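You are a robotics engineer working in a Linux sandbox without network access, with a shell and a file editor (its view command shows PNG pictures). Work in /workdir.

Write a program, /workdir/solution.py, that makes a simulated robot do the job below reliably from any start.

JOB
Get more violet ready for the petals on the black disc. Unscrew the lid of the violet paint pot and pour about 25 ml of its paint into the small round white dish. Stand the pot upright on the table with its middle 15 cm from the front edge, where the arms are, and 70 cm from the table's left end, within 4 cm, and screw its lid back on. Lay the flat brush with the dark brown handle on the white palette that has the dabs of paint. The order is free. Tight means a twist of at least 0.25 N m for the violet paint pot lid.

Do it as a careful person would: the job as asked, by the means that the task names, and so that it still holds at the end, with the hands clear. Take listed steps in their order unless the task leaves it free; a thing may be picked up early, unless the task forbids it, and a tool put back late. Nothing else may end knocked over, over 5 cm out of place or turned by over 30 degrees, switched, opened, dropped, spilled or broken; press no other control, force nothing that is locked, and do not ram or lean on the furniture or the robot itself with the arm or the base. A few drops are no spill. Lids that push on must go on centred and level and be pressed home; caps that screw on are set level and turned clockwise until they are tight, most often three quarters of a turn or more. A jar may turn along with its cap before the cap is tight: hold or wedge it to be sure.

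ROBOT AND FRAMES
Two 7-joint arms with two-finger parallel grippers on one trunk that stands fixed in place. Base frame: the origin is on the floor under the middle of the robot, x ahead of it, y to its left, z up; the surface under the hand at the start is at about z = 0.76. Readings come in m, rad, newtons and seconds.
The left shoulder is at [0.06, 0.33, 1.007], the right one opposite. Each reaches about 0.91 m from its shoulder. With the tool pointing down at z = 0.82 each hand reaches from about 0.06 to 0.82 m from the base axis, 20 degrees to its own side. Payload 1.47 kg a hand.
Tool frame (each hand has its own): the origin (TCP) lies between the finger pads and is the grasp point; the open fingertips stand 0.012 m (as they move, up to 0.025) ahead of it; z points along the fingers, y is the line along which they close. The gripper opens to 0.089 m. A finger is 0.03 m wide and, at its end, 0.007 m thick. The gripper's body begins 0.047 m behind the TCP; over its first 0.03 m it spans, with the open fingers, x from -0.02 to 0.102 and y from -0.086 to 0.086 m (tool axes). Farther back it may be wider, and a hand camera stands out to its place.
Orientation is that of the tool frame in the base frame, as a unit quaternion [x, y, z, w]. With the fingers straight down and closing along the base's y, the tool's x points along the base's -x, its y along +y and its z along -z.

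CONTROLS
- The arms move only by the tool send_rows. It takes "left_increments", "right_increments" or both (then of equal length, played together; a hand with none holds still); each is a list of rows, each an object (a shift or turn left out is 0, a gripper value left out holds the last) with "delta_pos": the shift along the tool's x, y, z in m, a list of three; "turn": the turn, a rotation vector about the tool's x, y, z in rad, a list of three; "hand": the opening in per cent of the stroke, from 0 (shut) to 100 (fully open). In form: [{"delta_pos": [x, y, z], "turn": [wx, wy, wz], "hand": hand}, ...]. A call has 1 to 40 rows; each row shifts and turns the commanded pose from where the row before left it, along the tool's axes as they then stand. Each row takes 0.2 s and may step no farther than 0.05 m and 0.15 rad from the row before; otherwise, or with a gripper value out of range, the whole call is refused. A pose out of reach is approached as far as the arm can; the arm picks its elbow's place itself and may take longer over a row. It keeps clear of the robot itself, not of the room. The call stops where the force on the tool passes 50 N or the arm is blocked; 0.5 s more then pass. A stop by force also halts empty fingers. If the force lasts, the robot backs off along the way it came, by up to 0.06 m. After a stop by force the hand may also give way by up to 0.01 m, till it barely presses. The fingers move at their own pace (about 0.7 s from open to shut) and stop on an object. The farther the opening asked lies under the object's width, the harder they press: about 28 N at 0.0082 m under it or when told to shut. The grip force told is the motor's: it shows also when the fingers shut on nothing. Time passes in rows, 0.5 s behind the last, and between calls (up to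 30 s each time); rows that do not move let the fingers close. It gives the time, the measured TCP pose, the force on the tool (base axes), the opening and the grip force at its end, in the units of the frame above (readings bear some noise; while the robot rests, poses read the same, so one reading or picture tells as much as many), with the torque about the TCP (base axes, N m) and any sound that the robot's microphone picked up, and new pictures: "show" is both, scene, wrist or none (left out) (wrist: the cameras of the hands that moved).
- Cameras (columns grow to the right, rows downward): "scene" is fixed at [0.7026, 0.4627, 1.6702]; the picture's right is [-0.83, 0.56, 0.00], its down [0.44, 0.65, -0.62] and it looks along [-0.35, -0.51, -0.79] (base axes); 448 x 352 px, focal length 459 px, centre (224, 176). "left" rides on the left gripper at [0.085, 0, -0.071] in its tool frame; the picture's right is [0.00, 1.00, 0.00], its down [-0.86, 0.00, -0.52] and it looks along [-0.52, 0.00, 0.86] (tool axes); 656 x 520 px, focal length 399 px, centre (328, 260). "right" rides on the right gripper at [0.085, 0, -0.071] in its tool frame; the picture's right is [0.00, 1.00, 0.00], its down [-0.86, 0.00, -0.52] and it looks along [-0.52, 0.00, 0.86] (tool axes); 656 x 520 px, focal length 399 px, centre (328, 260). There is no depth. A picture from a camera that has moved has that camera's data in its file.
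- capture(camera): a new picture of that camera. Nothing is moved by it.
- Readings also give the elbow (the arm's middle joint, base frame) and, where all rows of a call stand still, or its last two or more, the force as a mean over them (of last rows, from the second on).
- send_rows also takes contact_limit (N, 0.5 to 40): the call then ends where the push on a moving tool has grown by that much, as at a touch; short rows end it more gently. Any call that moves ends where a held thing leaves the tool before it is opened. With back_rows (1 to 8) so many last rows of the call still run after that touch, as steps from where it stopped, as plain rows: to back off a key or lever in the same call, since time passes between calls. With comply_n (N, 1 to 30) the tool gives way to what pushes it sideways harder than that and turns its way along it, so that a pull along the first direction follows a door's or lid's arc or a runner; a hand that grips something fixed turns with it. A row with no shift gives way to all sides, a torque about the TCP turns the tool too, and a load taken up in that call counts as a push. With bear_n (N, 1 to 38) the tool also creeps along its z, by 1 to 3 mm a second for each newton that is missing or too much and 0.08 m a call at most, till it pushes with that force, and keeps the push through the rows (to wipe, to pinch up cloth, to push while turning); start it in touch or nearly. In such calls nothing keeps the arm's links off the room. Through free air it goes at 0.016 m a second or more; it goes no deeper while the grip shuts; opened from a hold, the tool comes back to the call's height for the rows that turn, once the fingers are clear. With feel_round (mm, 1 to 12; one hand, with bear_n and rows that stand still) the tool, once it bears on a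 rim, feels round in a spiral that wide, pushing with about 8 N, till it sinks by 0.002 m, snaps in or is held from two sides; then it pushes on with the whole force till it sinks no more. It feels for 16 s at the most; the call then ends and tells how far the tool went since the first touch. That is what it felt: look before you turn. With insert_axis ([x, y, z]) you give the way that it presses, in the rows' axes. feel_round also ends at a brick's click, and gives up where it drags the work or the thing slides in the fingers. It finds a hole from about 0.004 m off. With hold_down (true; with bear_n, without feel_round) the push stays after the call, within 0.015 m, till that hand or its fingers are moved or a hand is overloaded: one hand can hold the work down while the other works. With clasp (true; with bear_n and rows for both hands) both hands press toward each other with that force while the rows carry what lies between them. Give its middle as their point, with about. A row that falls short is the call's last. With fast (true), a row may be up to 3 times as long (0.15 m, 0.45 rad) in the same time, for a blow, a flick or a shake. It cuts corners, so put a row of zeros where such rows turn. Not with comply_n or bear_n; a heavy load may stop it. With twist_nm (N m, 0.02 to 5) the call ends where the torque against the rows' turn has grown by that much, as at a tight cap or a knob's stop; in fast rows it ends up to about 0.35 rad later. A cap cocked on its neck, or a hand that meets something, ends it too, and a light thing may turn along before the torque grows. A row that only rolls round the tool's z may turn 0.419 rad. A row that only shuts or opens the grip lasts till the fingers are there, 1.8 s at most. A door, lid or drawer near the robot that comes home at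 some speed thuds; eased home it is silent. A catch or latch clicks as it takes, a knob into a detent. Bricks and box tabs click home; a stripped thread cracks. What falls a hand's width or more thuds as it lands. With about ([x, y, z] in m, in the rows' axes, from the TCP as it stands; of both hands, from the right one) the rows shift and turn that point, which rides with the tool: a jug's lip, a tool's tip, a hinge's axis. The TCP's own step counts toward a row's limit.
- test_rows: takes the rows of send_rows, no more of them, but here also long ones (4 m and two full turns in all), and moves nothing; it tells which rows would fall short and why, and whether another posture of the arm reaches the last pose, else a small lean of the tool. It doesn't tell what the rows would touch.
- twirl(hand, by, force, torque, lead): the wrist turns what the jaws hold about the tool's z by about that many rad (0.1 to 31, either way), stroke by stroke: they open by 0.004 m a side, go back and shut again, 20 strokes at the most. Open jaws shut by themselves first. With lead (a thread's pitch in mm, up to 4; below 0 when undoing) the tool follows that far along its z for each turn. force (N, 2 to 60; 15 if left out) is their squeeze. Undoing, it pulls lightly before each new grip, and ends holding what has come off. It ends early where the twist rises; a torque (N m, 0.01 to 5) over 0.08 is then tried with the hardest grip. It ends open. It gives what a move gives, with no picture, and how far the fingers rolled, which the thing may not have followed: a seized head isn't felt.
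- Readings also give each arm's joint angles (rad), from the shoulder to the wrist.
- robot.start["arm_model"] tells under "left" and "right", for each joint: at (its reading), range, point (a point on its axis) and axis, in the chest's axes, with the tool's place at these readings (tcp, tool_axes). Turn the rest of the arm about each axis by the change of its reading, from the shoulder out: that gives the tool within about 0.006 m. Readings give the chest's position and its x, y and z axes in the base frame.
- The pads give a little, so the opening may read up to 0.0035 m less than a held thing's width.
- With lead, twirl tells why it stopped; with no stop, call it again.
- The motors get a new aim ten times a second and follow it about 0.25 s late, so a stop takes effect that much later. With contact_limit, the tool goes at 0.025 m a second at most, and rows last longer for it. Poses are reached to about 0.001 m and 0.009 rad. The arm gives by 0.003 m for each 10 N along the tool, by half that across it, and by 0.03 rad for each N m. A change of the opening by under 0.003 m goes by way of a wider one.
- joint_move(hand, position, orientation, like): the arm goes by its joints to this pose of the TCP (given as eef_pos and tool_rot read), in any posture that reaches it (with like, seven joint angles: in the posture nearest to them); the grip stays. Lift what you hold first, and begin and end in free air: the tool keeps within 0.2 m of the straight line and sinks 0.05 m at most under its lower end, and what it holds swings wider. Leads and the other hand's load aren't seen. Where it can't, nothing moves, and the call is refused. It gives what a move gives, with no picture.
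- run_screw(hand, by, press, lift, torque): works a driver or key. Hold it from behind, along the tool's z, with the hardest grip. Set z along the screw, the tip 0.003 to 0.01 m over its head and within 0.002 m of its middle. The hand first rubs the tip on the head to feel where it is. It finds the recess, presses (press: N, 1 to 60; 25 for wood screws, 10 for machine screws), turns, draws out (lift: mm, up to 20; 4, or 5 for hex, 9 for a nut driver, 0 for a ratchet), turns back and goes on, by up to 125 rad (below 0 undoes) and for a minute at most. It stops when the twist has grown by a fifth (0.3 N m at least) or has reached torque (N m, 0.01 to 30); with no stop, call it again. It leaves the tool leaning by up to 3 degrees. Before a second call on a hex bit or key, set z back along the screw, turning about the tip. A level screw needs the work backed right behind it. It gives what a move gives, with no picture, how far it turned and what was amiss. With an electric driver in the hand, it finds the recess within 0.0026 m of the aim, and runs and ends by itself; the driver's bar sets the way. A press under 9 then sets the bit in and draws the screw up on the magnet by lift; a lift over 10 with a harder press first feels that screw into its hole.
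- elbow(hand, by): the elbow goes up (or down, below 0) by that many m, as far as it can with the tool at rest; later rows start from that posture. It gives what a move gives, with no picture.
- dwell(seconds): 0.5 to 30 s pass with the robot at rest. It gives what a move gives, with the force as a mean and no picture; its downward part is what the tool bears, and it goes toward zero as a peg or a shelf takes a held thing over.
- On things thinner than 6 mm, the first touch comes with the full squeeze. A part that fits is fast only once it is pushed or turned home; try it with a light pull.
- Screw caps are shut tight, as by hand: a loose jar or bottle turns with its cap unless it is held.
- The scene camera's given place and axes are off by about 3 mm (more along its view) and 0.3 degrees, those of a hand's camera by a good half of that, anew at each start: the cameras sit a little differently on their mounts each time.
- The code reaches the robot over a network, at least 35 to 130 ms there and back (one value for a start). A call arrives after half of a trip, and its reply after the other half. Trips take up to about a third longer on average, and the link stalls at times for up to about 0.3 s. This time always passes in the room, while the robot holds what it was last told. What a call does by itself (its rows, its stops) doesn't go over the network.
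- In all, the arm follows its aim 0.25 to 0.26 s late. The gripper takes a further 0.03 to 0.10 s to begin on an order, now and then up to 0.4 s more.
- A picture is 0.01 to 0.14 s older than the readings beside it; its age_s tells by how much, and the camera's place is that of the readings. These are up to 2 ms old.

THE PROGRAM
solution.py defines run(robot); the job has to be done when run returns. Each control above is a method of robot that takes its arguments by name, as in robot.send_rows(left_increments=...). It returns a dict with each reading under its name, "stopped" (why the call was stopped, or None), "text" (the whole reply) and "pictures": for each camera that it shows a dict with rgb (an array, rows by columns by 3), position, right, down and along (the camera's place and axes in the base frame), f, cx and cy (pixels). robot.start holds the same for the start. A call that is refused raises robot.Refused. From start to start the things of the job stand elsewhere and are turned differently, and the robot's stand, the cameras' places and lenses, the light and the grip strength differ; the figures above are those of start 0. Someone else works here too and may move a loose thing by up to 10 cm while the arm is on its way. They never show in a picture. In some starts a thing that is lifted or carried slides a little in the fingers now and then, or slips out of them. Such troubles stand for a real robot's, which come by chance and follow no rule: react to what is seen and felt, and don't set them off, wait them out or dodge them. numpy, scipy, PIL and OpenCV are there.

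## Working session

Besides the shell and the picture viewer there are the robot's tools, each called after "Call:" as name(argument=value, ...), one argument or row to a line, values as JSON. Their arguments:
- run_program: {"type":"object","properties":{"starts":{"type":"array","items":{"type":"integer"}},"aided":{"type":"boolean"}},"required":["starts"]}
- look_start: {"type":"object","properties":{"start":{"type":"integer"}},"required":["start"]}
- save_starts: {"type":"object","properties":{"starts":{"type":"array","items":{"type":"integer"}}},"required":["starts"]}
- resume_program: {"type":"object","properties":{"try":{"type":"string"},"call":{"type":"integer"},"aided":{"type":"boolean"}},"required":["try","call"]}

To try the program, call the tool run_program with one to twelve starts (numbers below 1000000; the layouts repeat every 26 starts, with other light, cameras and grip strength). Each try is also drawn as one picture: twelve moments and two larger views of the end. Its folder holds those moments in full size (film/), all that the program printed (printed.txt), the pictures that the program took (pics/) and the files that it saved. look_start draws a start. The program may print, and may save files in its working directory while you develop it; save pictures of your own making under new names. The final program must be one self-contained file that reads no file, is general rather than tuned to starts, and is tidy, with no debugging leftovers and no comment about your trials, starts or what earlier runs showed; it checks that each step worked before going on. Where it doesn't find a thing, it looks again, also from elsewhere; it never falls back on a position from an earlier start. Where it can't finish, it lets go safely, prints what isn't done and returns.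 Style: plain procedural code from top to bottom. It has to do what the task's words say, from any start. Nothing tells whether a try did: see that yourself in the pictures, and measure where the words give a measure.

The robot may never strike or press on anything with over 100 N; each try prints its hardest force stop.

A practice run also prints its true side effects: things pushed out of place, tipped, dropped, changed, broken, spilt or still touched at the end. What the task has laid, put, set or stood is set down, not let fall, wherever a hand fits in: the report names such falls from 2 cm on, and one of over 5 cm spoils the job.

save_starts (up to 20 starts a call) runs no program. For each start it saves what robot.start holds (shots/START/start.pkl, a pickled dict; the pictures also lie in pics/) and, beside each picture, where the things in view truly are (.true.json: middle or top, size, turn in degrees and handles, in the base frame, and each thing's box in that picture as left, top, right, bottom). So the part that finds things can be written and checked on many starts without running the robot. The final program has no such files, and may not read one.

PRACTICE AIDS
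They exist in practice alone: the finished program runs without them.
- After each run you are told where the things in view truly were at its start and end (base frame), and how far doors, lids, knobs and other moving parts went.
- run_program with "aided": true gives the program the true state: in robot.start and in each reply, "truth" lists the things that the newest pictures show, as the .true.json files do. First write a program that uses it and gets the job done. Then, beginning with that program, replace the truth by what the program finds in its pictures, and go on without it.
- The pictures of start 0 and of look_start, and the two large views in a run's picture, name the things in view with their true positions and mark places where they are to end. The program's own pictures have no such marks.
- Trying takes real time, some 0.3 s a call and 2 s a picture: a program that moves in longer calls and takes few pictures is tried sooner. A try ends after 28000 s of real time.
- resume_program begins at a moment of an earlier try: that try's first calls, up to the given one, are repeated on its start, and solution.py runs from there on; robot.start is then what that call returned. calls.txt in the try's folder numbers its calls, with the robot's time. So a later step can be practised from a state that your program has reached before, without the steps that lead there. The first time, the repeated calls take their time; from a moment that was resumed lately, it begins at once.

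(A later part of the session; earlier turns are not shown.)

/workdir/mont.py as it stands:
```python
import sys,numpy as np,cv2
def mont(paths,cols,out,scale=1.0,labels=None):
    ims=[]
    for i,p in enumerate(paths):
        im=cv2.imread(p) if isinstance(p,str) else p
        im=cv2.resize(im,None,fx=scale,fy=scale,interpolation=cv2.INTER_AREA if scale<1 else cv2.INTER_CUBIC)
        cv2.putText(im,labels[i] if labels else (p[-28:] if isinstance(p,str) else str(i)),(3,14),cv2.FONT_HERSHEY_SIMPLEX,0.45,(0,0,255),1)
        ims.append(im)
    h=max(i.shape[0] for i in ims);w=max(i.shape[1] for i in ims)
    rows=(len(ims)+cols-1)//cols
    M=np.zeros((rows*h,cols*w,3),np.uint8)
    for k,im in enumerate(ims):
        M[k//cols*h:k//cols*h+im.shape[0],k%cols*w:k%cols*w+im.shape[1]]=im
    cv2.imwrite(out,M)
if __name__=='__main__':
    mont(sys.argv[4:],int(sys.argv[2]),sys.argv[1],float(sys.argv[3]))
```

Call:
run_program(
  starts=[52,50,51,42],
)

```text
start 52: the program ran to its end; ended at 379 s after 122 calls; force stops 0; side effects: none; picture: runs/009_start52/film.png
truly, at the start (base frame, m): violet paint pot middle [0.42, 0.25, 0.795], turned -90.0 degrees; mixing dish middle [0.349, -0.11, 0.774], turned 146.0 degrees; craft table top [0.588, 0.05, 0.76], turned -90.0 degrees; brown flat brush middle [0.69, 0.008, 0.765], turned 121.0 degrees; paint palette middle [0.594, -0.147, 0.765], turned -89.0 degrees; violet paint pot lid middle [0.42, 0.25, 0.827], turned -90.0 degrees; turntable plate middle [0.6, 0.38, 0.801], turned to -0.0 degrees (shut 0.0, open 360.0); painting turntable middle [0.6, 0.38, 0.776], turned -90.0 degrees
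truly, at the end (base frame, m): violet paint pot middle [0.338, 0.144, 0.795], turned -122.0 degrees; mixing dish middle [0.349, -0.11, 0.774], turned 146.0 degrees; craft table top [0.588, 0.05, 0.76], turned -90.0 degrees; brown flat brush middle [0.58, -0.148, 0.766], turned 3.0 degrees; paint palette middle [0.594, -0.147, 0.765], turned -89.0 degrees; violet paint pot lid middle [0.338, 0.144, 0.827], turned -92.0 degrees; paint rag middle [0.537, -0.366, 0.761], its own corners [[0.456, -0.299, 0.761], [0.475, -0.446, 0.763], [0.617, -0.432, 0.767], [0.604, -0.286, 0.762]], 100% lying open; turntable plate middle [0.6, 0.38, 0.801], turned to -0.0 degrees (shut 0.0, open 360.0); water jug middle [0.54, -0.63, 0.832], turned -30.0 degrees; yellow wide brush middle [0.56, 0.509, 0.765], turned 3.0 degrees; painting turntable middle [0.6, 0.38, 0.776], turned -90.0 degrees
truly, parts that move: turntable plate turns from 0 (shut) to 360 (open) degrees: -0 at the start, -0 to -0 on the way, -0 at the end; brown flat brush bristles turns from 0 (shut) to 65 (open) degrees: 0.2 at the start, 0.2 to 0.2 on the way, 0.2 at the end; blue round brush bristles turns from 0 (shut) to 65 (open) degrees: 0.3 at the start, 0.3 to 0.3 on the way, 0.3 at the end; yellow wide brush bristles turns from 0 (shut) to 65 (open) degrees: 0.3 at the start, 0.3 to 0.3 on the way, 0.3 at the end

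start 50: the program ran to its end; ended at 379 s after 143 calls; force stops 0; side effects: none; picture: runs/009_start50/film.png
truly, at the start (base frame, m): violet paint pot middle [0.42, 0.2, 0.795], turned -90.0 degrees; mixing dish middle [0.232, -0.017, 0.774], turned 177.0 degrees; craft table top [0.588, 0.0, 0.76], turned -90.0 degrees; brown flat brush middle [0.69, -0.042, 0.765], turned 121.0 degrees; paint palette middle [0.424, -0.161, 0.765], turned 90.0 degrees; violet paint pot lid middle [0.42, 0.2, 0.827], turned -90.0 degrees; half-painted disc middle [0.646, -0.019, 0.761], turned 12.0 degrees; brown flat brush bristles middle [0.645, 0.032, 0.766], turned to 0.2 degrees (shut 0.0, open 65.0); turntable plate middle [0.6, 0.33, 0.801], turned to -0.0 degrees (shut 0.0, open 360.0)
truly, at the end (base frame, m): violet paint pot middle [0.412, 0.133, 0.795], turned -103.0 degrees; mixing dish middle [0.232, -0.017, 0.774], turned 177.0 degrees; craft table top [0.588, 0.0, 0.76], turned -90.0 degrees; brown flat brush middle [0.416, -0.144, 0.766], turned 0.0 degrees; paint palette middle [0.424, -0.161, 0.765], turned 90.0 degrees; paint rag middle [0.537, -0.416, 0.761], its own corners [[0.456, -0.349, 0.761], [0.475, -0.496, 0.763], [0.617, -0.482, 0.767], [0.604, -0.336, 0.762]], 100% lying open; brown flat brush bristles middle [0.503, -0.144, 0.767], turned to 0.2 degrees (shut 0.0, open 65.0); violet paint pot lid middle [0.283, 0.137, 0.766], turned 27.0 degrees; rinse jar middle [0.67, -0.365, 0.805], turned -90.0 degrees
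truly, parts that move: brown flat brush bristles turns from 0 (shut) to 65 (open) degrees: 0.2 at the start, 0.2 to 0.2 on the way, 0.2 at the end; turntable plate turns from 0 (shut) to 360 (open) degrees: -0 at the start, -0 to -0 on the way, -0 at the end; blue round brush bristles turns from 0 (shut) to 65 (open) degrees: 0.3 at the start, 0.3 to 0.3 on the way, 0.3 at the end; yellow wide brush bristles turns from 0 (shut) to 65 (open) degrees: 0.3 at the start, 0.3 to 0.3 on the way, 0.3 at the end

start 51: the program ran to its end; ended at 405 s after 155 calls; force stops 0; side effects: none; picture: runs/009_start51/film.png
truly, at the start (base frame, m): violet paint pot middle [0.42, 0.25, 0.795], turned -90.0 degrees; mixing dish middle [0.56, 0.202, 0.774], turned 4.0 degrees; craft table top [0.588, 0.05, 0.76], turned -90.0 degrees; brown flat brush middle [0.69, 0.008, 0.765], turned 121.0 degrees; paint palette middle [0.594, -0.147, 0.765], turned -89.0 degrees; violet paint pot lid middle [0.42, 0.25, 0.827], turned -90.0 degrees; half-painted disc middle [0.646, 0.031, 0.761], turned 12.0 degrees; turntable plate middle [0.6, 0.38, 0.801], turned to -0.0 degrees (shut 0.0, open 360.0); brown flat brush bristles middle [0.645, 0.082, 0.766], turned to 0.2 degrees (shut 0.0, open 65.0); painting turntable middle [0.6, 0.38, 0.776], turned -90.0 degrees
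truly, at the end (base frame, m): violet paint pot middle [0.34, 0.15, 0.795], turned -129.0 degrees; mixing dish middle [0.56, 0.202, 0.774], turned 4.0 degrees; craft table top [0.588, 0.05, 0.76], turned -90.0 degrees; brown flat brush middle [0.593, -0.159, 0.766], turned 0.0 degrees; paint palette middle [0.6, -0.147, 0.765], turned -90.0 degrees; violet paint pot lid middle [0.34, 0.15, 0.827], turned -97.0 degrees; paint rag middle [0.537, -0.366, 0.761], its own corners [[0.456, -0.299, 0.761], [0.475, -0.446, 0.763], [0.617, -0.432, 0.767], [0.604, -0.286, 0.762]], 100% lying open; turntable plate middle [0.6, 0.38, 0.801], turned to -0.0 degrees (shut 0.0, open 360.0); water jug middle [0.54, -0.63, 0.832], turned -30.0 degrees; yellow wide brush middle [0.56, 0.509, 0.765], turned 3.0 degrees; painting turntable middle [0.6, 0.38, 0.776], turned -90.0 degrees
truly, parts that move: turntable plate turns from 0 (shut) to 360 (open) degrees: -0 at the start, -0 to -0 on the way, -0 at the end; brown flat brush bristles turns from 0 (shut) to 65 (open) degrees: 0.2 at the start, 0.2 to 0.2 on the way, 0.2 at the end; blue round brush bristles turns from 0 (shut) to 65 (open) degrees: 0.3 at the start, 0.3 to 0.3 on the way, 0.3 at the end; yellow wide brush bristles turns from 0 (shut) to 65 (open) degrees: 0.3 at the start, 0.3 to 0.3 on the way, 0.3 at the end; red liner brush bristles turns from 0 (shut) to 65 (open) degrees: 0.8 at the start, 0.8 to 0.8 on the way, 0.8 at the end

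start 42: the program ran to its end; ended at 337 s after 110 calls; force stops 0; side effects: none; picture: runs/009_start42/film.png
truly, at the start (base frame, m): violet paint pot middle [0.42, 0.15, 0.795], turned -90.0 degrees; mixing dish middle [0.364, -0.279, 0.774], turned -177.0 degrees; craft table top [0.588, -0.05, 0.76], turned -90.0 degrees; brown flat brush middle [0.69, -0.092, 0.765], turned 121.0 degrees; paint palette middle [0.594, -0.247, 0.765], turned -89.0 degrees; violet paint pot lid middle [0.42, 0.15, 0.827], turned -90.0 degrees; turntable plate middle [0.6, 0.28, 0.801], turned to -0.0 degrees (shut 0.0, open 360.0); painting turntable middle [0.6, 0.28, 0.776], turned -90.0 degrees; yellow wide brush middle [0.56, 0.409, 0.765], turned 3.0 degrees; bouquet disc middle [0.69, 0.085, 0.761], turned -90.0 degrees; brown flat brush bristles middle [0.645, -0.018, 0.766], turned to 0.2 degrees (shut 0.0, open 65.0); paint rag middle [0.537, -0.466, 0.761], its own corners [[0.456, -0.399, 0.761], [0.475, -0.546, 0.763], [0.617, -0.532, 0.767], [0.604, -0.386, 0.762]], 100% lying open; rinse jar middle [0.67, -0.415, 0.805], turned -90.0 degrees; half-painted disc middle [0.646, -0.069, 0.761], turned 12.0 degrees; yellow wide brush bristles middle [0.653, 0.414, 0.766], turned to 0.3 degrees (shut 0.0, open 65.0)
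truly, at the end (base frame, m): violet paint pot middle [0.338, 0.048, 0.795], turned -108.0 degrees; mixing dish middle [0.364, -0.279, 0.774], turned -177.0 degrees; craft table top [0.588, -0.05, 0.76], turned -90.0 degrees; brown flat brush middle [0.586, -0.244, 0.766], turned 0.0 degrees; paint palette middle [0.594, -0.247, 0.765], turned -89.0 degrees; paint rag middle [0.537, -0.466, 0.761], its own corners [[0.456, -0.399, 0.761], [0.475, -0.546, 0.763], [0.617, -0.532, 0.767], [0.604, -0.386, 0.762]], 100% lying open; yellow wide brush middle [0.56, 0.409, 0.765], turned 3.0 degrees; turntable plate middle [0.6, 0.28, 0.801], turned to -0.0 degrees (shut 0.0, open 360.0); old silver disc middle [0.54, 0.53, 0.761], turned -78.0 degrees
truly, parts that move: turntable plate turns from 0 (shut) to 360 (open) degrees: -0 at the start, -0 to -0 on the way, -0 at the end; brown flat brush bristles turns from 0 (shut) to 65 (open) degrees: 0.2 at the start, 0.2 to 0.2 on the way, 0.2 at the end; yellow wide brush bristles turns from 0 (shut) to 65 (open) degrees: 0.3 at the start, 0.3 to 0.3 on the way, 0.3 at the end; blue round brush bristles turns from 0 (shut) to 65 (open) degrees: 0.3 at the start, 0.3 to 0.3 on the way, 0.3 at the end
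```

```bash
cd /workdir; for s in 52 50 51 42; do echo == $s; grep -v '^#\|^  ' runs/009_start$s/log.txt | cut -c1-200; done; cut -c1-210 runs/009_start52/log.txt | tail -175
```

```text
== 52
tilt 55.0: 5.8 ml
tilt 60.0: 14.1 ml
tilt 65.0: 12.1 ml
tilt 70.0: 29.0 ml
The dish holds about 29 ml; the shut pot stands at [0.336 0.145].
== 50
tilt 55.0: 7.2 ml
tilt 60.0: 14.0 ml
tilt 65.0: 22.3 ml
tilt 66.4: 26.8 ml
Not done: the lid has left the hand
== 51
tilt 55.0: 4.6 ml
tilt 60.0: 13.8 ml
tilt 65.0: 17.6 ml
tilt 68.9: 26.6 ml
The dish holds about 27 ml; the shut pot stands at [0.341 0.149].
== 42
tilt 55.0: 4.5 ml
tilt 60.0: 14.2 ml
tilt 65.0: 17.2 ml
tilt 69.1: 26.4 ml
The dish holds about 26 ml; the shut pot stands at [0.339 0.047].
  find_dish -> (0.9801 [ 0.3501 -0.1103])
  find_dish -> (0.7367 [ 0.3475 -0.107 ])
  find_dish -> None
  find_pot -> None
  find_pot -> (0.9925 [0.4155 0.2495])
  find_pot -> None
  find_palette -> (0.7784 [ 0.5935 -0.1443] [1. 0.] [-0. -1.])
  find_palette -> None
  find_palette -> (0.7985 [ 0.5888 -0.1452] [1. 0.] [-0. -1.])
  find_brush -> (0.9971 [ 0.6995 -0.004 ] [-0.5136  0.858 ])
  find_brush -> (0.9244 [ 0.6943 -0.0017] [-0.5023  0.8647])
  find_brush -> (0.9988 [0.69   0.0086] [-0.5079  0.8614])
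  find_edge -> (0.1889 -0.0059)
  find_edge -> (0.1879 0.0002)
  find_edge -> (0.8481 0.0011)
#7 [28|66] travel<pick_brush R[0.6886, 0.0067, 0.8327] az-59 q4 0.90 q7 -1.81 w0.0248 F2
#8 pic right
  find_brush -> (0.9980 [0.6905 0.0062] [-0.5187  0.855 ])
#9 [30|71] pick_brush<brush_job R[0.6889, 0.0081, 0.8017] az-59 q4 0.92 q7 -1.81 w0.0248 F1
#10 [32|74] touch<pick_brush R[0.6879, 0.0075, 0.787] az-59 q4 0.94 q7 -1.82 w0.0248 F1 !! stopped in row 6 (right hand): the force on the tool changed by as much as was asked; the commanded pose now l
#11 [32|75] shift<pick_brush R[0.6883, 0.0063, 0.7873] az-59 q4 0.94 q7 -1.82 w0.0248 F1
#12 [34|77] grip<pick_brush R[0.6883, 0.0062, 0.7871] az-59 q4 0.94 q7 -1.82 w0.0088 F1
#13 [36|82] shift<pick_brush R[0.6881, 0.0062, 0.8571] az-59 q4 0.87 q7 -1.79 w0.0088 F0
#14 [37|84] shift<travel R[0.6886, 0.0056, 0.8803] az-59 q4 0.81 q7 -1.78 w0.0088 F1
#15 [43|96] travel<put_brush R[0.5287, -0.1599, 0.9902] az180 q4 1.86 q7 0.06 w0.0088 F0
#16 pic right
  find_palette -> None
#17 [52|113] travel<search R[0.5789, -0.1599, 1.1006] az0 q4 0.94 q7 3.02 w0.0088 F1
#18 pic right
  find_palette -> (0.5607 [ 0.5958 -0.152 ] [0.999  0.0436] [ 0.0436 -0.999 ])
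#19 [61|132] travel<put_brush R[0.5369, -0.171, 0.9918] az-178 q4 1.84 q7 -0.01 w0.0088 F1
#20 pic right
  find_palette -> None
#21 [69|152] travel<search R[0.5806, -0.159, 1.1015] az-0 q4 0.96 q7 -3.01 w0.0088 F0
#22 pic right
  find_palette -> (0.5608 [ 0.5981 -0.1445] [1. 0.] [-0. -1.])
#23 [78|171] travel<put_brush R[0.5376, -0.1608, 0.9905] az-180 q4 1.82 q7 0.03 w0.0088 F0
#24 pic right
  find_palette -> None
#25 [86|186] travel<search R[0.5799, -0.16, 1.1001] az-0 q4 0.99 q7 -3.02 w0.0088 F1
#26 pic right
  find_palette -> None
#27 [90|194] travel<search R[0.3397, -0.15, 1.15] az0 q4 1.72 q7 -2.51 w0.0088 F1
#28 pic right
  find_palette -> None
#29 [94|205] travel<search R[0.5681, 0.0079, 1.0813] az0 q4 0.34 q7 -2.63 w0.0088 F1 !! right hand out of reach, approached as far as the arm can: row 9 (row 9: the arm is stretched; short by 0.007 
#30 pic right
  find_palette -> (0.6343 [ 0.5888 -0.1313] [0.999  0.0436] [ 0.0436 -0.999 ])
#31 [103|227] travel<put_brush R[0.5289, -0.1454, 0.9923] az-177 q4 1.84 q7 0.13 w0.0088 F1
#32 pic right
  find_palette -> None
#33 [111|250] travel<search R[0.5794, -0.1605, 1.0987] az-0 q4 1.00 q7 -3.00 w0.0088 F1
#34 pic right
  find_palette -> (0.5605 [ 0.5915 -0.1458] [0.9962 0.0872] [ 0.0872 -0.9962])
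#35 [120|275] put_brush<brush_job R[0.5799, -0.1475, 0.8185] az-177 q4 1.83 q7 -0.25 w0.0088 F1
#36 [123|282] touch<put_brush R[0.5795, -0.149, 0.788] az-177 q4 1.84 q7 -0.27 w0.0088 F2 !! stopped in row 11 (right hand): the force on the tool changed by as much as was asked; the commanded pose now 
#37 [124|284] shift<put_brush R[0.5805, -0.1481, 0.788] az-177 q4 1.84 q7 -0.27 w0.0088 F1
#38 [125|286] grip<put_brush R[0.5805, -0.1482, 0.788] az-177 q4 1.84 q7 -0.27 w0.0244 F1
#39 [126|288] shift<put_brush R[0.5801, -0.1465, 0.8491] az-178 q4 1.81 q7 -0.20 w0.0244 F1
#40 [127|290] shift<brush_job R[0.5789, -0.1468, 0.8785] az-178 q4 1.79 q7 -0.19 w0.0244 F1
#41 [128|292] grip<view_palette R[0.5791, -0.1471, 0.8786] az-178 q4 1.79 q7 -0.19 w0.0886 F1
#42 [136|305] travel<view_palette R[0.5699, -0.1442, 1.0819] az-6 q4 0.98 q7 -2.90 w0.0886 F0
#43 pic right
  find_palette -> (0.8102 [ 0.5918 -0.1512] [0.999  0.0436] [ 0.0436 -0.999 ])
  find_brush -> (0.9841 [ 0.5653 -0.1487] [0.999  0.0454])
  standing_place -> [0.3384 0.1481]
#44 [141|318] travel<park R[0.3588, -0.3579, 1.1192] az-45 q4 2.11 q7 -2.04 w0.0886 F2
#45 [150|332] travel<hand_over R[0.4021, -0.1524, 1.05] az90 q4 2.12 q7 1.93 w0.0886 F1
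#46 [150|334] travel<hand_over R[0.4022, -0.1524, 1.0501] az90 q4 2.12 q7 1.94 w0.0886 F1
#47 [154|340] hand_over<paint_job R[0.4194, -0.0696, 0.9607] az90 q4 2.51 q7 0.50 w0.0886 F1
#48 [157|344] travel<sight_pot L[0.4144, 0.2499, 0.9232] az27 q4 2.45 q7 -1.98 w0.0887 F1
#49 pic left
  find_lid_top -> [0.418  0.2507 0.8335]
#50 [159|349] grip_pot<hand_over L[0.4188, 0.2511, 0.8676] az27 q4 2.52 q7 -2.00 w0.0887 F0
#51 pic left
  find_lid_top -> [0.4175 0.2503 0.8335]
#52 [161|355] touch<grip_pot L[0.4182, 0.2498, 0.8399] az27 q4 2.56 q7 -2.00 w0.0887 F1
#53 [163|359] grip<grip_pot L[0.4182, 0.2497, 0.84] az27 q4 2.56 q7 -2.00 w0.0435 F1
#54 pic left
  find_lid_top -> [0.4197 0.2518 0.8306]
  lid_depth -> 0.0072
#55 [166|366] shift<hand_over L[0.418, 0.2505, 0.9601] az27 q4 2.37 q7 -1.98 w0.0435 F1
#56 [168|373] travel<hand_over L[0.4206, 0.1289, 0.958] az-0 q4 2.24 q7 -2.29 w0.0435 F2
#57 pic left
  find_lid_top -> [0.424  0.1303 0.9472]
  lid_depth -> 0.0070
#58 [171|380] hand_over<paint_job R[0.4205, 0.0383, 0.9059] az90 q4 2.39 q7 0.38 w0.0886 F1
#59 [177|393] touch<hand_over R[0.4199, 0.1297, 0.9051] az90 q4 2.24 q7 0.38 w0.0886 F1
#60 [179|397] grip<hand_over R[0.4209, 0.1288, 0.9048] az90 q4 2.24 q7 0.38 w0.0497 F2
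#61 [180|399] grip<hand_over L[0.4209, 0.1294, 0.9579] az-0 q4 2.24 q7 -2.30 w0.0623 F1
#62 [181|402] hand_over<paint_job L[0.4208, 0.1286, 0.9586] az0 q4 2.24 q7 -2.29 w0.0623 F1
#63 [200|452] twirl<unscrew L[0.4205, 0.1288, 0.9668] az-59 q4 2.24 q7 2.67 w0.0436 F1 !! stopped: it has come off its thread and is still held
  twirl -> (5.2530 it has come off its thread and is still held)
#64 [202|459] shift<unscrew L[0.4196, 0.1292, 1.028] az-59 q4 2.11 q7 2.68 w0.0436 F1
#65 pic right
#66 [203|465] paint_job L[0.4207, 0.2272, 1.0665] az-59 q4 2.11 q7 2.52 w0.0436 F1
#67 [207|481] watch_dish<pour R[0.3601, -0.1364, 0.9209] az110 q4 2.44 q7 0.51 w0.0491 F1
#68 [211|510] travel<watch_dish L[0.3502, -0.0295, 0.9752] az-90 q4 2.20 q7 2.36 w0.0436 F1
#69 pic left
  find_dish -> (0.8967 [ 0.3486 -0.108 ])
#70 [214|535] tip<pour R[0.3708, -0.146, 0.8316] az120 q4 2.43 q7 0.60 w0.0491 F2
#71 [216|551] tip<pour R[0.3697, -0.1462, 0.8246] az120 q4 2.50 q7 0.72 w0.0491 F1
#72 [219|580] pour<paint_job 
#73 pic left
  find_dish -> (0.6276 [ 0.3486 -0.1079])
  paint_in_dish -> (5.8176 False)
tilt 55.0: 5.8 ml
#74 [221|602] tip<pour R[0.3705, -0.1473, 0.8238] az120 q4 2.52 q7 0.81 w0.0491 F1
#75 [227|713] pour<paint_job 
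#76 pic left
  find_dish -> None
#77 [230|757] tip<pour R[0.3618, -0.1326, 0.895] az120 q4 2.28 q7 0.45 w0.0491 F2
#78 [238|828] travel<search L[0.3425, 0.1763, 1.1326] az28 q4 1.91 q7 -1.74 w0.0436 F1
#79 [241|846] travel<search L[0.3418, 0.1999, 1.1509] az0 q4 1.74 q7 -2.15 w0.0436 F1
#80 pic left
  find_dish -> (0.8380 [ 0.3474 -0.1066])
#81 [243|864] watch_dish<pour R[0.362, -0.1293, 0.9189] az120 q4 2.29 q7 0.51 w0.0491 F1
#82 [248|902] travel<watch_dish L[0.3473, -0.0257, 0.9725] az-90 q4 2.11 q7 -3.05 w0.0436 F1
#83 pic left
  find_dish -> (0.7366 [ 0.3485 -0.1076])
#84 [251|925] tip<pour R[0.3708, -0.146, 0.83] az120 q4 2.46 q7 0.67 w0.0491 F2
#85 [253|940] tip<pour R[0.3711, -0.1469, 0.8242] az121 q4 2.52 q7 0.80 w0.0491 F1
#86 [260|998] pour<paint_job 
#87 pic left
  find_dish -> (0.5703 [ 0.3485 -0.1072])
  paint_in_dish -> (14.1295 False)
tilt 60.0: 14.1 ml
#88 [261|1012] tip<pour R[0.3724, -0.1482, 0.8233] az120 q4 2.54 q7 0.91 w0.0491 F1
#89 [267|1063] pour<paint_job 
#90 pic left
  find_dish -> (0.5627 [ 0.3486 -0.1077])
  paint_in_dish -> (12.1087 True)
tilt 65.0: 12.1 ml
#91 [269|1080] tip<pour R[0.3714, -0.1476, 0.8231] az120 q4 2.57 q7 1.01 w0.0491 F1
#92 [275|1180] pour<paint_job 
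#93 pic left
  find_dish -> (0.5292 [ 0.3485 -0.1078])
  paint_in_dish -> (19.5937 True)
#94 [277|1217] tip<pour R[0.3706, -0.1465, 0.8238] az120 q4 2.51 q7 0.78 w0.0491 F2
#95 [280|1250] pour<paint_job 
#96 pic left
  find_dish -> (0.5736 [ 0.3485 -0.1076])
  paint_in_dish -> (29.0393 True)
tilt 70.0: 29.0 ml
#97 [284|1299] tip<pour R[0.3582, -0.122, 0.9184] az120 q4 2.23 q7 0.39 w0.0491 F1
#98 [286|1310] paint_job L[0.3448, 0.2056, 1.0669] az-90 q4 2.18 q7 -3.06 w0.0436 F1
#99 [290|1324] paint_job R[0.4185, 0.1275, 0.9053] az90 q4 2.24 q7 0.38 w0.0491 F1
#100 pic right
#101 [292|1335] travel<screw_on L[0.4241, 0.1313, 1.0167] az-59 q4 1.99 q7 -2.67 w0.0436 F1
#102 pic left
#103 [294|1343] screw_on<paint_job L[0.42, 0.1288, 0.9752] az-59 q4 2.09 q7 -2.67 w0.0436 F1
#104 [301|1361] screw_on<paint_job L[0.4191, 0.1264, 0.9613] az-59 q4 2.11 q7 -2.67 w0.0436 F3 !! the left tool went since the first touch: [-0.0002, -0.0021, -0.0055] stopped in row 3 (left hand): it sank and 
#105 [336|1449] twirl<screw_on L[0.4188, 0.1256, 0.9608] az79 q4 2.21 q7 -0.68 w0.0643 F1 !! stopped: the twist at the wrist rose to the torque asked for
  twirl -> (4.5380 the twist at the wrist rose to the torque asked for)
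#106 [338|1453] paint_job L[0.4209, 0.1287, 0.9582] az79 q4 2.21 q7 -0.68 w0.0643 F1
#107 [339|1457] grip<paint_job L[0.4204, 0.1287, 0.9586] az79 q4 2.20 q7 -0.68 w0.0435 F3
#108 [341|1460] grip<paint_job R[0.4181, 0.1269, 0.9026] az90 q4 2.25 q7 0.38 w0.0887 F1
#109 [343|1465] shift<paint_job R[0.4191, 0.0073, 0.9028] az90 q4 2.43 q7 0.37 w0.0887 F1
#110 [347|1476] paint_job R[0.421, -0.1511, 1.0497] az90 q4 2.07 q7 1.97 w0.0887 F1
#111 [349|1481] travel<set_down L[0.3379, 0.1495, 0.887] az79 q4 2.59 q7 -0.53 w0.0435 F1
#112 [352|1489] touch<set_down L[0.3387, 0.1465, 0.843] az79 q4 2.63 q7 -0.50 w0.0435 F1 !! stopped in row 14 (left hand): the force on the tool changed by as much as was asked; the commanded pose now l
#113 [353|1492] grip<set_down L[0.3387, 0.1466, 0.843] az79 q4 2.63 q7 -0.50 w0.0883 F1
#114 [355|1494] shift<set_down L[0.3387, 0.1477, 0.9241] az79 q4 2.52 q7 -0.55 w0.0883 F1
#115 [359|1501] travel<sight_pot L[0.3379, 0.1472, 0.9219] az7 q4 2.49 q7 -1.64 w0.0883 F0
#116 pic left
  find_lid_top -> [0.3358 0.1448 0.8335]
The dish holds about 29 ml; the shut pot stands at [0.336 0.145].
#117 [362|1508] travel<park L[0.342, 0.3973, 1.121] az45 q4 2.06 q7 -1.65 w0.0883 F1
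#118 [363|1509] grip<view_palette R[0.4209, -0.1511, 1.0495] az90 q4 2.07 q7 1.97 w0.0887 F1
#119 [372|1523] travel<view_palette R[0.5604, -0.1497, 1.0786] az-26 q4 1.23 q7 -2.39 w0.0887 F1
#120 [374|1527] travel<view_palette R[0.5716, -0.1485, 1.0796] az-6 q4 1.02 q7 -2.69 w0.0887 F1
#121 pic right
  find_palette -> (0.8289 [ 0.5918 -0.1512] [0.999  0.0436] [ 0.0436 -0.999 ])
  find_brush -> (0.9650 [ 0.5652 -0.149 ] [0.9988 0.049 ])
#122 [379|1538] travel<park R[0.3599, -0.3598, 1.12] az-45 q4 2.12 q7 -2.40 w0.0887 F1
```

```bash
cd /workdir; grep -n 'twirl' runs/009_start50/log.txt | head -3; sed -n '/unscrew/,$p' runs/009_start50/log.txt | cut -c1-200 | head -100; ls runs/009_start50 runs/009_start50/film; cat runs/009_start50/printed.txt
```

```text
136:#88 [251|603] twirl<unscrew L[0.4175, 0.1353, 0.9695] az-50 q4 2.25 q7 2.75 w0.0431 F1 !! stopped: it has come off its thread and is still held
137:  twirl -> (5.4280 it has come off its thread and is still held)
#88 [251|603] twirl<unscrew L[0.4175, 0.1353, 0.9695] az-50 q4 2.25 q7 2.75 w0.0431 F1 !! stopped: it has come off its thread and is still held
  twirl -> (5.4280 it has come off its thread and is still held)
#89 [253|610] shift<unscrew L[0.4177, 0.1364, 1.0298] az-50 q4 2.11 q7 2.75 w0.0431 F1
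#90 pic right
#91 [255|615] paint_job L[0.4163, 0.2346, 1.069] az-50 q4 2.12 q7 2.56 w0.0431 F1
#92 [259|637] watch_dish<pour R[0.2542, -0.0347, 0.9208] az140 q4 2.30 q7 0.23 w0.048 F1
#93 [263|674] travel<watch_dish L[0.2347, 0.0632, 0.9763] az-90 q4 2.63 q7 2.36 w0.0431 F1
#94 pic left
  find_dish -> (0.6111 [ 0.2316 -0.0188])
#95 [266|706] tip<pour R[0.2641, -0.0463, 0.8323] az140 q4 2.42 q7 0.27 w0.048 F2
#96 [268|730] tip<pour R[0.2652, -0.0478, 0.8241] az140 q4 2.48 q7 0.34 w0.048 F1
#97 [271|775] pour<paint_job 
#98 pic left
  find_dish -> None
#99 [274|808] tip<pour R[0.2535, -0.036, 0.8968] az140 q4 2.29 q7 0.19 w0.048 F2
#100 [281|856] travel<search L[0.3007, 0.1497, 1.0866] az99 q4 2.29 q7 -0.41 w0.0001 F1 !! heard: thud stopped in row 31 (left hand): the held thing left the tool; the commanded pose is now the measur
#101 pic left
  find_dish -> None
#102 [286|896] travel<search L[0.5603, 0.1795, 1.1004] az5 q4 1.14 q7 -2.32 w0.0001 F1
#103 pic left
  find_dish -> None
#104 [289|919] travel<search L[0.3575, 0.0001, 1.148] az-10 q4 1.26 q7 -2.04 w0.0001 F1
#105 pic left
  find_dish -> None
#106 [294|953] travel<search L[0.3599, 0.42, 1.1508] az40 q4 1.69 q7 -1.83 w0.0001 F1
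#107 pic left
  find_dish -> None
#108 [297|979] travel<search L[0.3399, 0.1997, 1.1515] az0 q4 1.73 q7 -2.00 w0.0001 F1
#109 pic left
  find_dish -> (0.7607 [ 0.2344 -0.0202])
#110 [299|996] watch_dish<pour R[0.2549, -0.0375, 0.9206] az140 q4 2.29 q7 0.22 w0.048 F1
#111 [305|1018] travel<watch_dish L[0.235, 0.059, 0.974] az-90 q4 2.52 q7 -2.87 w0.0001 F1
#112 pic left
  find_dish -> (0.6527 [ 0.2312 -0.0188])
#113 [307|1035] tip<pour R[0.2635, -0.0471, 0.8316] az140 q4 2.43 q7 0.27 w0.048 F1
#114 [310|1050] tip<pour R[0.2663, -0.0479, 0.8245] az140 q4 2.47 q7 0.34 w0.048 F1
#115 [313|1070] pour<paint_job 
#116 pic left
  find_dish -> (0.5727 [ 0.2313 -0.0168])
  paint_in_dish -> (7.1775 False)
tilt 55.0: 7.2 ml
#117 [315|1088] tip<pour R[0.2666, -0.0479, 0.8241] az140 q4 2.49 q7 0.39 w0.048 F1
#118 [321|1194] pour<paint_job 
#119 pic left
  find_dish -> (0.5431 [ 0.2313 -0.0181])
  paint_in_dish -> (13.9961 False)
tilt 60.0: 14.0 ml
#120 [322|1234] tip<pour R[0.2654, -0.0485, 0.8232] az140 q4 2.51 q7 0.43 w0.048 F1
#121 [329|1359] pour<paint_job 
#122 pic left
  find_dish -> (0.5286 [ 0.2312 -0.0181])
  paint_in_dish -> (17.9615 True)
#123 [330|1386] tip<pour R[0.2658, -0.0474, 0.826] az140 q4 2.46 q7 0.33 w0.048 F1
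#124 [334|1412] pour<paint_job 
#125 pic left
  find_dish -> (0.5254 [ 0.2312 -0.0187])
  paint_in_dish -> (22.2530 True)
tilt 65.0: 22.3 ml
#126 [335|1423] tip<pour R[0.2657, -0.0474, 0.8233] az140 q4 2.48 q7 0.35 w0.048 F2
#127 [337|1441] tip<pour R[0.2665, -0.048, 0.8238] az140 q4 2.51 q7 0.45 w0.048 F1
#128 [343|1520] pour<paint_job 
#129 pic left
  find_dish -> (0.5337 [ 0.2312 -0.0166])
  paint_in_dish -> (17.1559 False)
#130 [345|1542] tip<pour R[0.2655, -0.0477, 0.8247] az140 q4 2.47 q7 0.33 w0.048 F1
#131 [348|1561] pour<paint_job 
#132 pic left
  find_dish -> (0.5353 [ 0.2312 -0.0181])
  paint_in_dish -> (26.7992 True)
tilt 66.4: 26.8 ml
#133 [352|1595] tip<pour R[0.2453, -0.03, 0.9193] az140 q4 2.26 q7 0.15 w0.048 F1
#134 [354|1605] paint_job L[0.3171, 0.2173, 1.0692] az-90 q4 2.25 q7 -3.06 w0.0001 F1
#135 [358|1625] paint_job R[0.4183, 0.1302, 0.908] az90 q4 2.31 q7 0.71 w0.048 F1
#136 pic right
#137 [361|1637] travel<screw_on L[0.4175, 0.1352, 1.0206] az-50 q4 2.01 q7 -2.55 w0.0001 F1
Not done: the lid has left the hand
#138 [366|1653] travel<park L[0.3389, 0.4006, 1.1193] az45 q4 2.03 q7 -1.44 w0.0001 F1
#139 [367|1662] grip<view_palette R[0.4184, 0.13, 0.9079] az90 q4 2.31 q7 0.71 w0.089 F1 !! heard: thud
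#140 [368|1668] shift<travel R[0.4191, 0.1292, 0.9195] az90 q4 2.31 q7 0.73 w0.089 F0
#141 [374|1685] travel<view_palette R[0.4215, -0.1622, 1.0807] az-1 q4 1.64 q7 2.92 w0.089 F1
#142 pic right
  find_palette -> (0.8908 [ 0.4228 -0.1631] [1. 0.] [0. 1.])
  find_brush -> (0.9901 [ 0.4184 -0.1435] [1.    0.001])
#143 [379|1696] travel<park R[0.3619, -0.3606, 1.1191] az-45 q4 2.02 q7 2.85 w0.089 F1
runs/009_start50:
calls.txt
film
film.png
log.txt
pics
printed.txt
solution.py

runs/009_start50/film:
00_0s.png
01_33s.png
02_60s.png
03_73s.png
04_99s.png
05_128s.png
06_157s.png
07_200s.png
08_251s.png
09_281s.png
10_330s.png
11_379s.png
```

View /workdir/runs/009_start50/film.png

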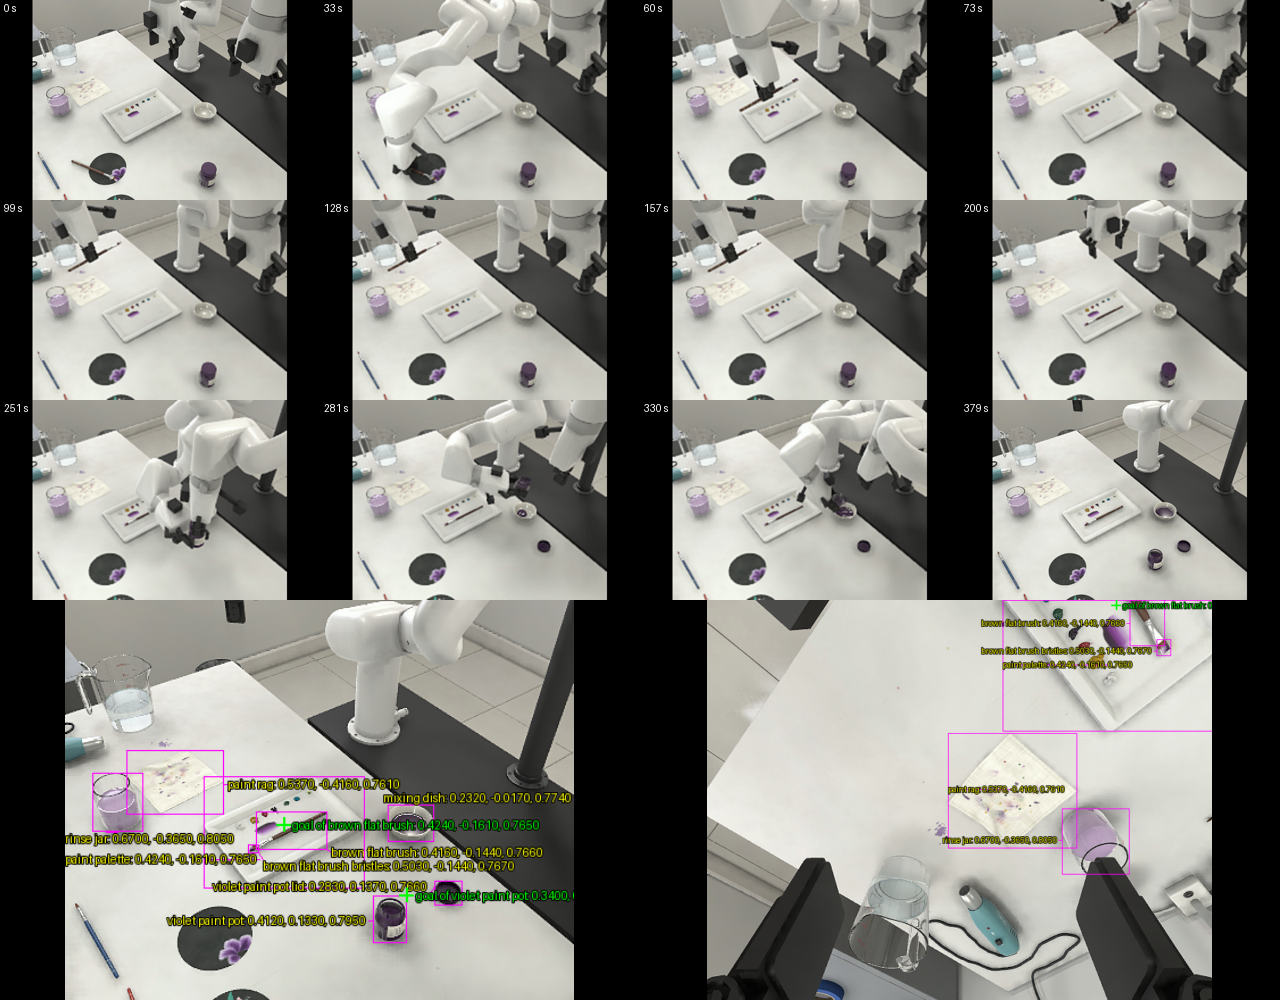

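```bash
cd /workdir; for s in 50 51 42; do echo == $s; grep -n '!!\|lid_depth\|paint_in\|twirl ->' runs/009_start$s/log.txt | grep -v 'force on the tool changed' | cut -c1-230; done; ls runs/009_start50/pics | grep png | tr '\n' ' '
```

```text
== 50
40:#21 [60|134] travel<search R[0.5713, 0.0148, 1.0779] az-0 q4 0.34 q7 -2.66 w0.0088 F1 !! right hand out of reach, approached as far as the arm can: row 10 (row 10: the arm is stretched; short by 0.01
52:#29 [77|178] travel<search R[0.5662, 0.0103, 1.0833] az0 q4 0.43 q7 -2.66 w0.0088 F1 !! right hand out of reach, approached as far as the arm can: row 9 (row 9: the arm is stretched; short by 0.01 m
67:#39 [107|246] travel<search R[0.5658, 0.0094, 1.0855] az0 q4 0.42 q7 -2.56 w0.0088 F0 !! right hand out of reach, approached as far as the arm can: row 9 (row 9: the arm is stretched; short by 0.011 
82:#49 [135|328] travel<search R[0.5673, 0.0117, 1.0845] az-0 q4 0.39 q7 -2.49 w0.0085 F1 !! right hand out of reach, approached as far as the arm can: row 9 (row 9: the arm is stretched; short by 0.009 
97:#59 [164|407] travel<search R[0.4875, -0.0458, 1.1077] az0 q4 1.11 q7 3.06 w0.0085 F1 !! right hand out of reach, approached as far as the arm can: row 6 (row 6: joint 7 at its end (1 is at the shoul
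125:  lid_depth -> 0.0044
130:  lid_depth -> 0.0040
136:#88 [251|603] twirl<unscrew L[0.4175, 0.1353, 0.9695] az-50 q4 2.25 q7 2.75 w0.0431 F1 !! stopped: it has come off its thread and is still held
137:  twirl -> (5.4280 it has come off its thread and is still held)
151:#100 [281|856] travel<search L[0.3007, 0.1497, 1.0866] az99 q4 2.29 q7 -0.41 w0.0001 F1 !! heard: thud stopped in row 31 (left hand): the held thing left the tool; the commanded pose is now the measured one
175:  paint_in_dish -> (7.1775 False)
181:  paint_in_dish -> (13.9961 False)
187:  paint_in_dish -> (17.9615 True)
192:  paint_in_dish -> (22.2530 True)
199:  paint_in_dish -> (17.1559 False)
204:  paint_in_dish -> (26.7992 True)
213:#139 [367|1662] grip<view_palette R[0.4184, 0.13, 0.9079] az90 q4 2.31 q7 0.71 w0.089 F1 !! heard: thud
== 51
40:#21 [57|131] travel<search R[0.5675, 0.0122, 1.083] az0 q4 0.40 q7 -2.59 w0.0088 F1 !! right hand out of reach, approached as far as the arm can: row 9 (row 9: the arm is stretched; short by 0.007 
55:#31 [85|193] travel<search R[0.5704, 0.0146, 1.0811] az0 q4 0.37 q7 -2.59 w0.0088 F0 !! right hand out of reach, approached as far as the arm can: row 10 (row 10: the arm is stretched; short by 0.01
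91:#59 [141|323] travel<search R[0.5684, 0.0128, 1.0825] az0 q4 0.37 q7 -2.59 w0.009 F1 !! right hand out of reach, approached as far as the arm can: row 9 (row 9: the arm is stretched; short by 0.005 
103:#67 [167|392] travel<search R[0.5674, 0.0093, 1.0857] az0 q4 0.38 q7 -2.58 w0.0082 F1 !! right hand out of reach, approached as far as the arm can: row 9 (row 9: the arm is stretched; short by 0.008 
141:  lid_depth -> 0.0044
146:  lid_depth -> 0.0038
152:#103 [274|636] twirl<unscrew L[0.4209, 0.1309, 0.9682] az-59 q4 2.24 q7 2.64 w0.0435 F1 !! stopped: it has come off its thread and is still held
153:  twirl -> (5.2530 it has come off its thread and is still held)
166:  paint_in_dish -> (4.6035 False)
172:  paint_in_dish -> (13.7789 False)
178:  paint_in_dish -> (18.0632 True)
183:  paint_in_dish -> (17.6199 True)
190:  paint_in_dish -> (21.7157 True)
195:  paint_in_dish -> (26.5641 True)
204:#137 [346|1216] screw_on<paint_job L[0.4213, 0.1312, 0.9615] az-59 q4 2.25 q7 2.65 w0.0435 F2 !! the left tool went since the first touch: [-0.0004, 0.0015, -0.0063] stopped in row 3 (left hand): it sank and bears again, or is
205:#138 [363|1278] twirl<screw_on L[0.4212, 0.1308, 0.9581] az80 q4 2.26 q7 -1.17 w0.064 F1 !! stopped: the twist at the wrist rose to the torque asked for
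206:  twirl -> (4.5900 the twist at the wrist rose to the torque asked for)
== 42
80:  lid_depth -> 0.0035
85:  lid_depth -> 0.0029
91:#58 [183|410] twirl<unscrew L[0.4188, 0.1308, 0.9683] az-49 q4 2.25 q7 2.72 w0.0429 F1 !! stopped: it has come off its thread and is still held
92:  twirl -> (5.4280 it has come off its thread and is still held)
105:  paint_in_dish -> (4.4839 False)
111:  paint_in_dish -> (14.2051 False)
117:  paint_in_dish -> (16.4653 True)
122:  paint_in_dish -> (17.1896 True)
129:  paint_in_dish -> (19.9214 True)
134:  paint_in_dish -> (26.4321 True)
143:#92 [275|1100] screw_on<paint_job L[0.415, 0.1327, 0.9616] az-49 q4 2.28 q7 2.69 w0.0429 F10 !! the left tool went since the first touch: [-0.0044, 0.0019, 0.0007]
144:#93 [293|1159] twirl<screw_on L[0.4186, 0.1336, 0.9623] az91 q4 2.26 q7 -1.06 w0.0641 F1 !! stopped: the twist at the wrist rose to the torque asked for
145:  twirl -> (4.5730 the twist at the wrist rose to the torque asked for)
000_left.png 000_right.png 000_scene.png 002_left.png 003_right.png 006_left.png 007_right.png 010_right.png 020_right.png 023_right.png 025_right.png 028_right.png 030_right.png 033_right.png 036_right.png 038_right.png 041_right.png 044_right.png 047_right.png 049_right.png 052_right.png 054_right.png 057_right.png 060_right.png 062_right.png 065_right.png 067_right.png 070_right.png 073_right.png 075_right.png 077_right.png 088_right.png 094_left.png 096_left.png 100_left.png 103_left.png 113_right.png 117_left.png 122_left.png 126_left.png 128_left.png 130_left.png 132_left.png 135_left.png 138_left.png 143_left.png 146_left.png 149_left.png 153_left.png 157_left.png 161_left.png 165_right.png 172_right.png 
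```

```bash
cd /workdir; P=runs/009_start50/pics; python3 mont.py v/a.png 3 0.66 $P/113_right.png $P/165_right.png $P/117_left.png $P/122_left.png $P/153_left.png $P/020_right.png; cat $P/113_right.json | head -c 600
```

```text
{"position": [0.4197, 0.0593, 0.8227], "right": [-1.0, 0.0006, -0.0032], "down": [-0.0029, -0.523, 0.8523], "along": [-0.0011, 0.8523, 0.523], "f": 398.8, "cx": 328.0, "cy": 260.0, "age_s": 0.03}
```

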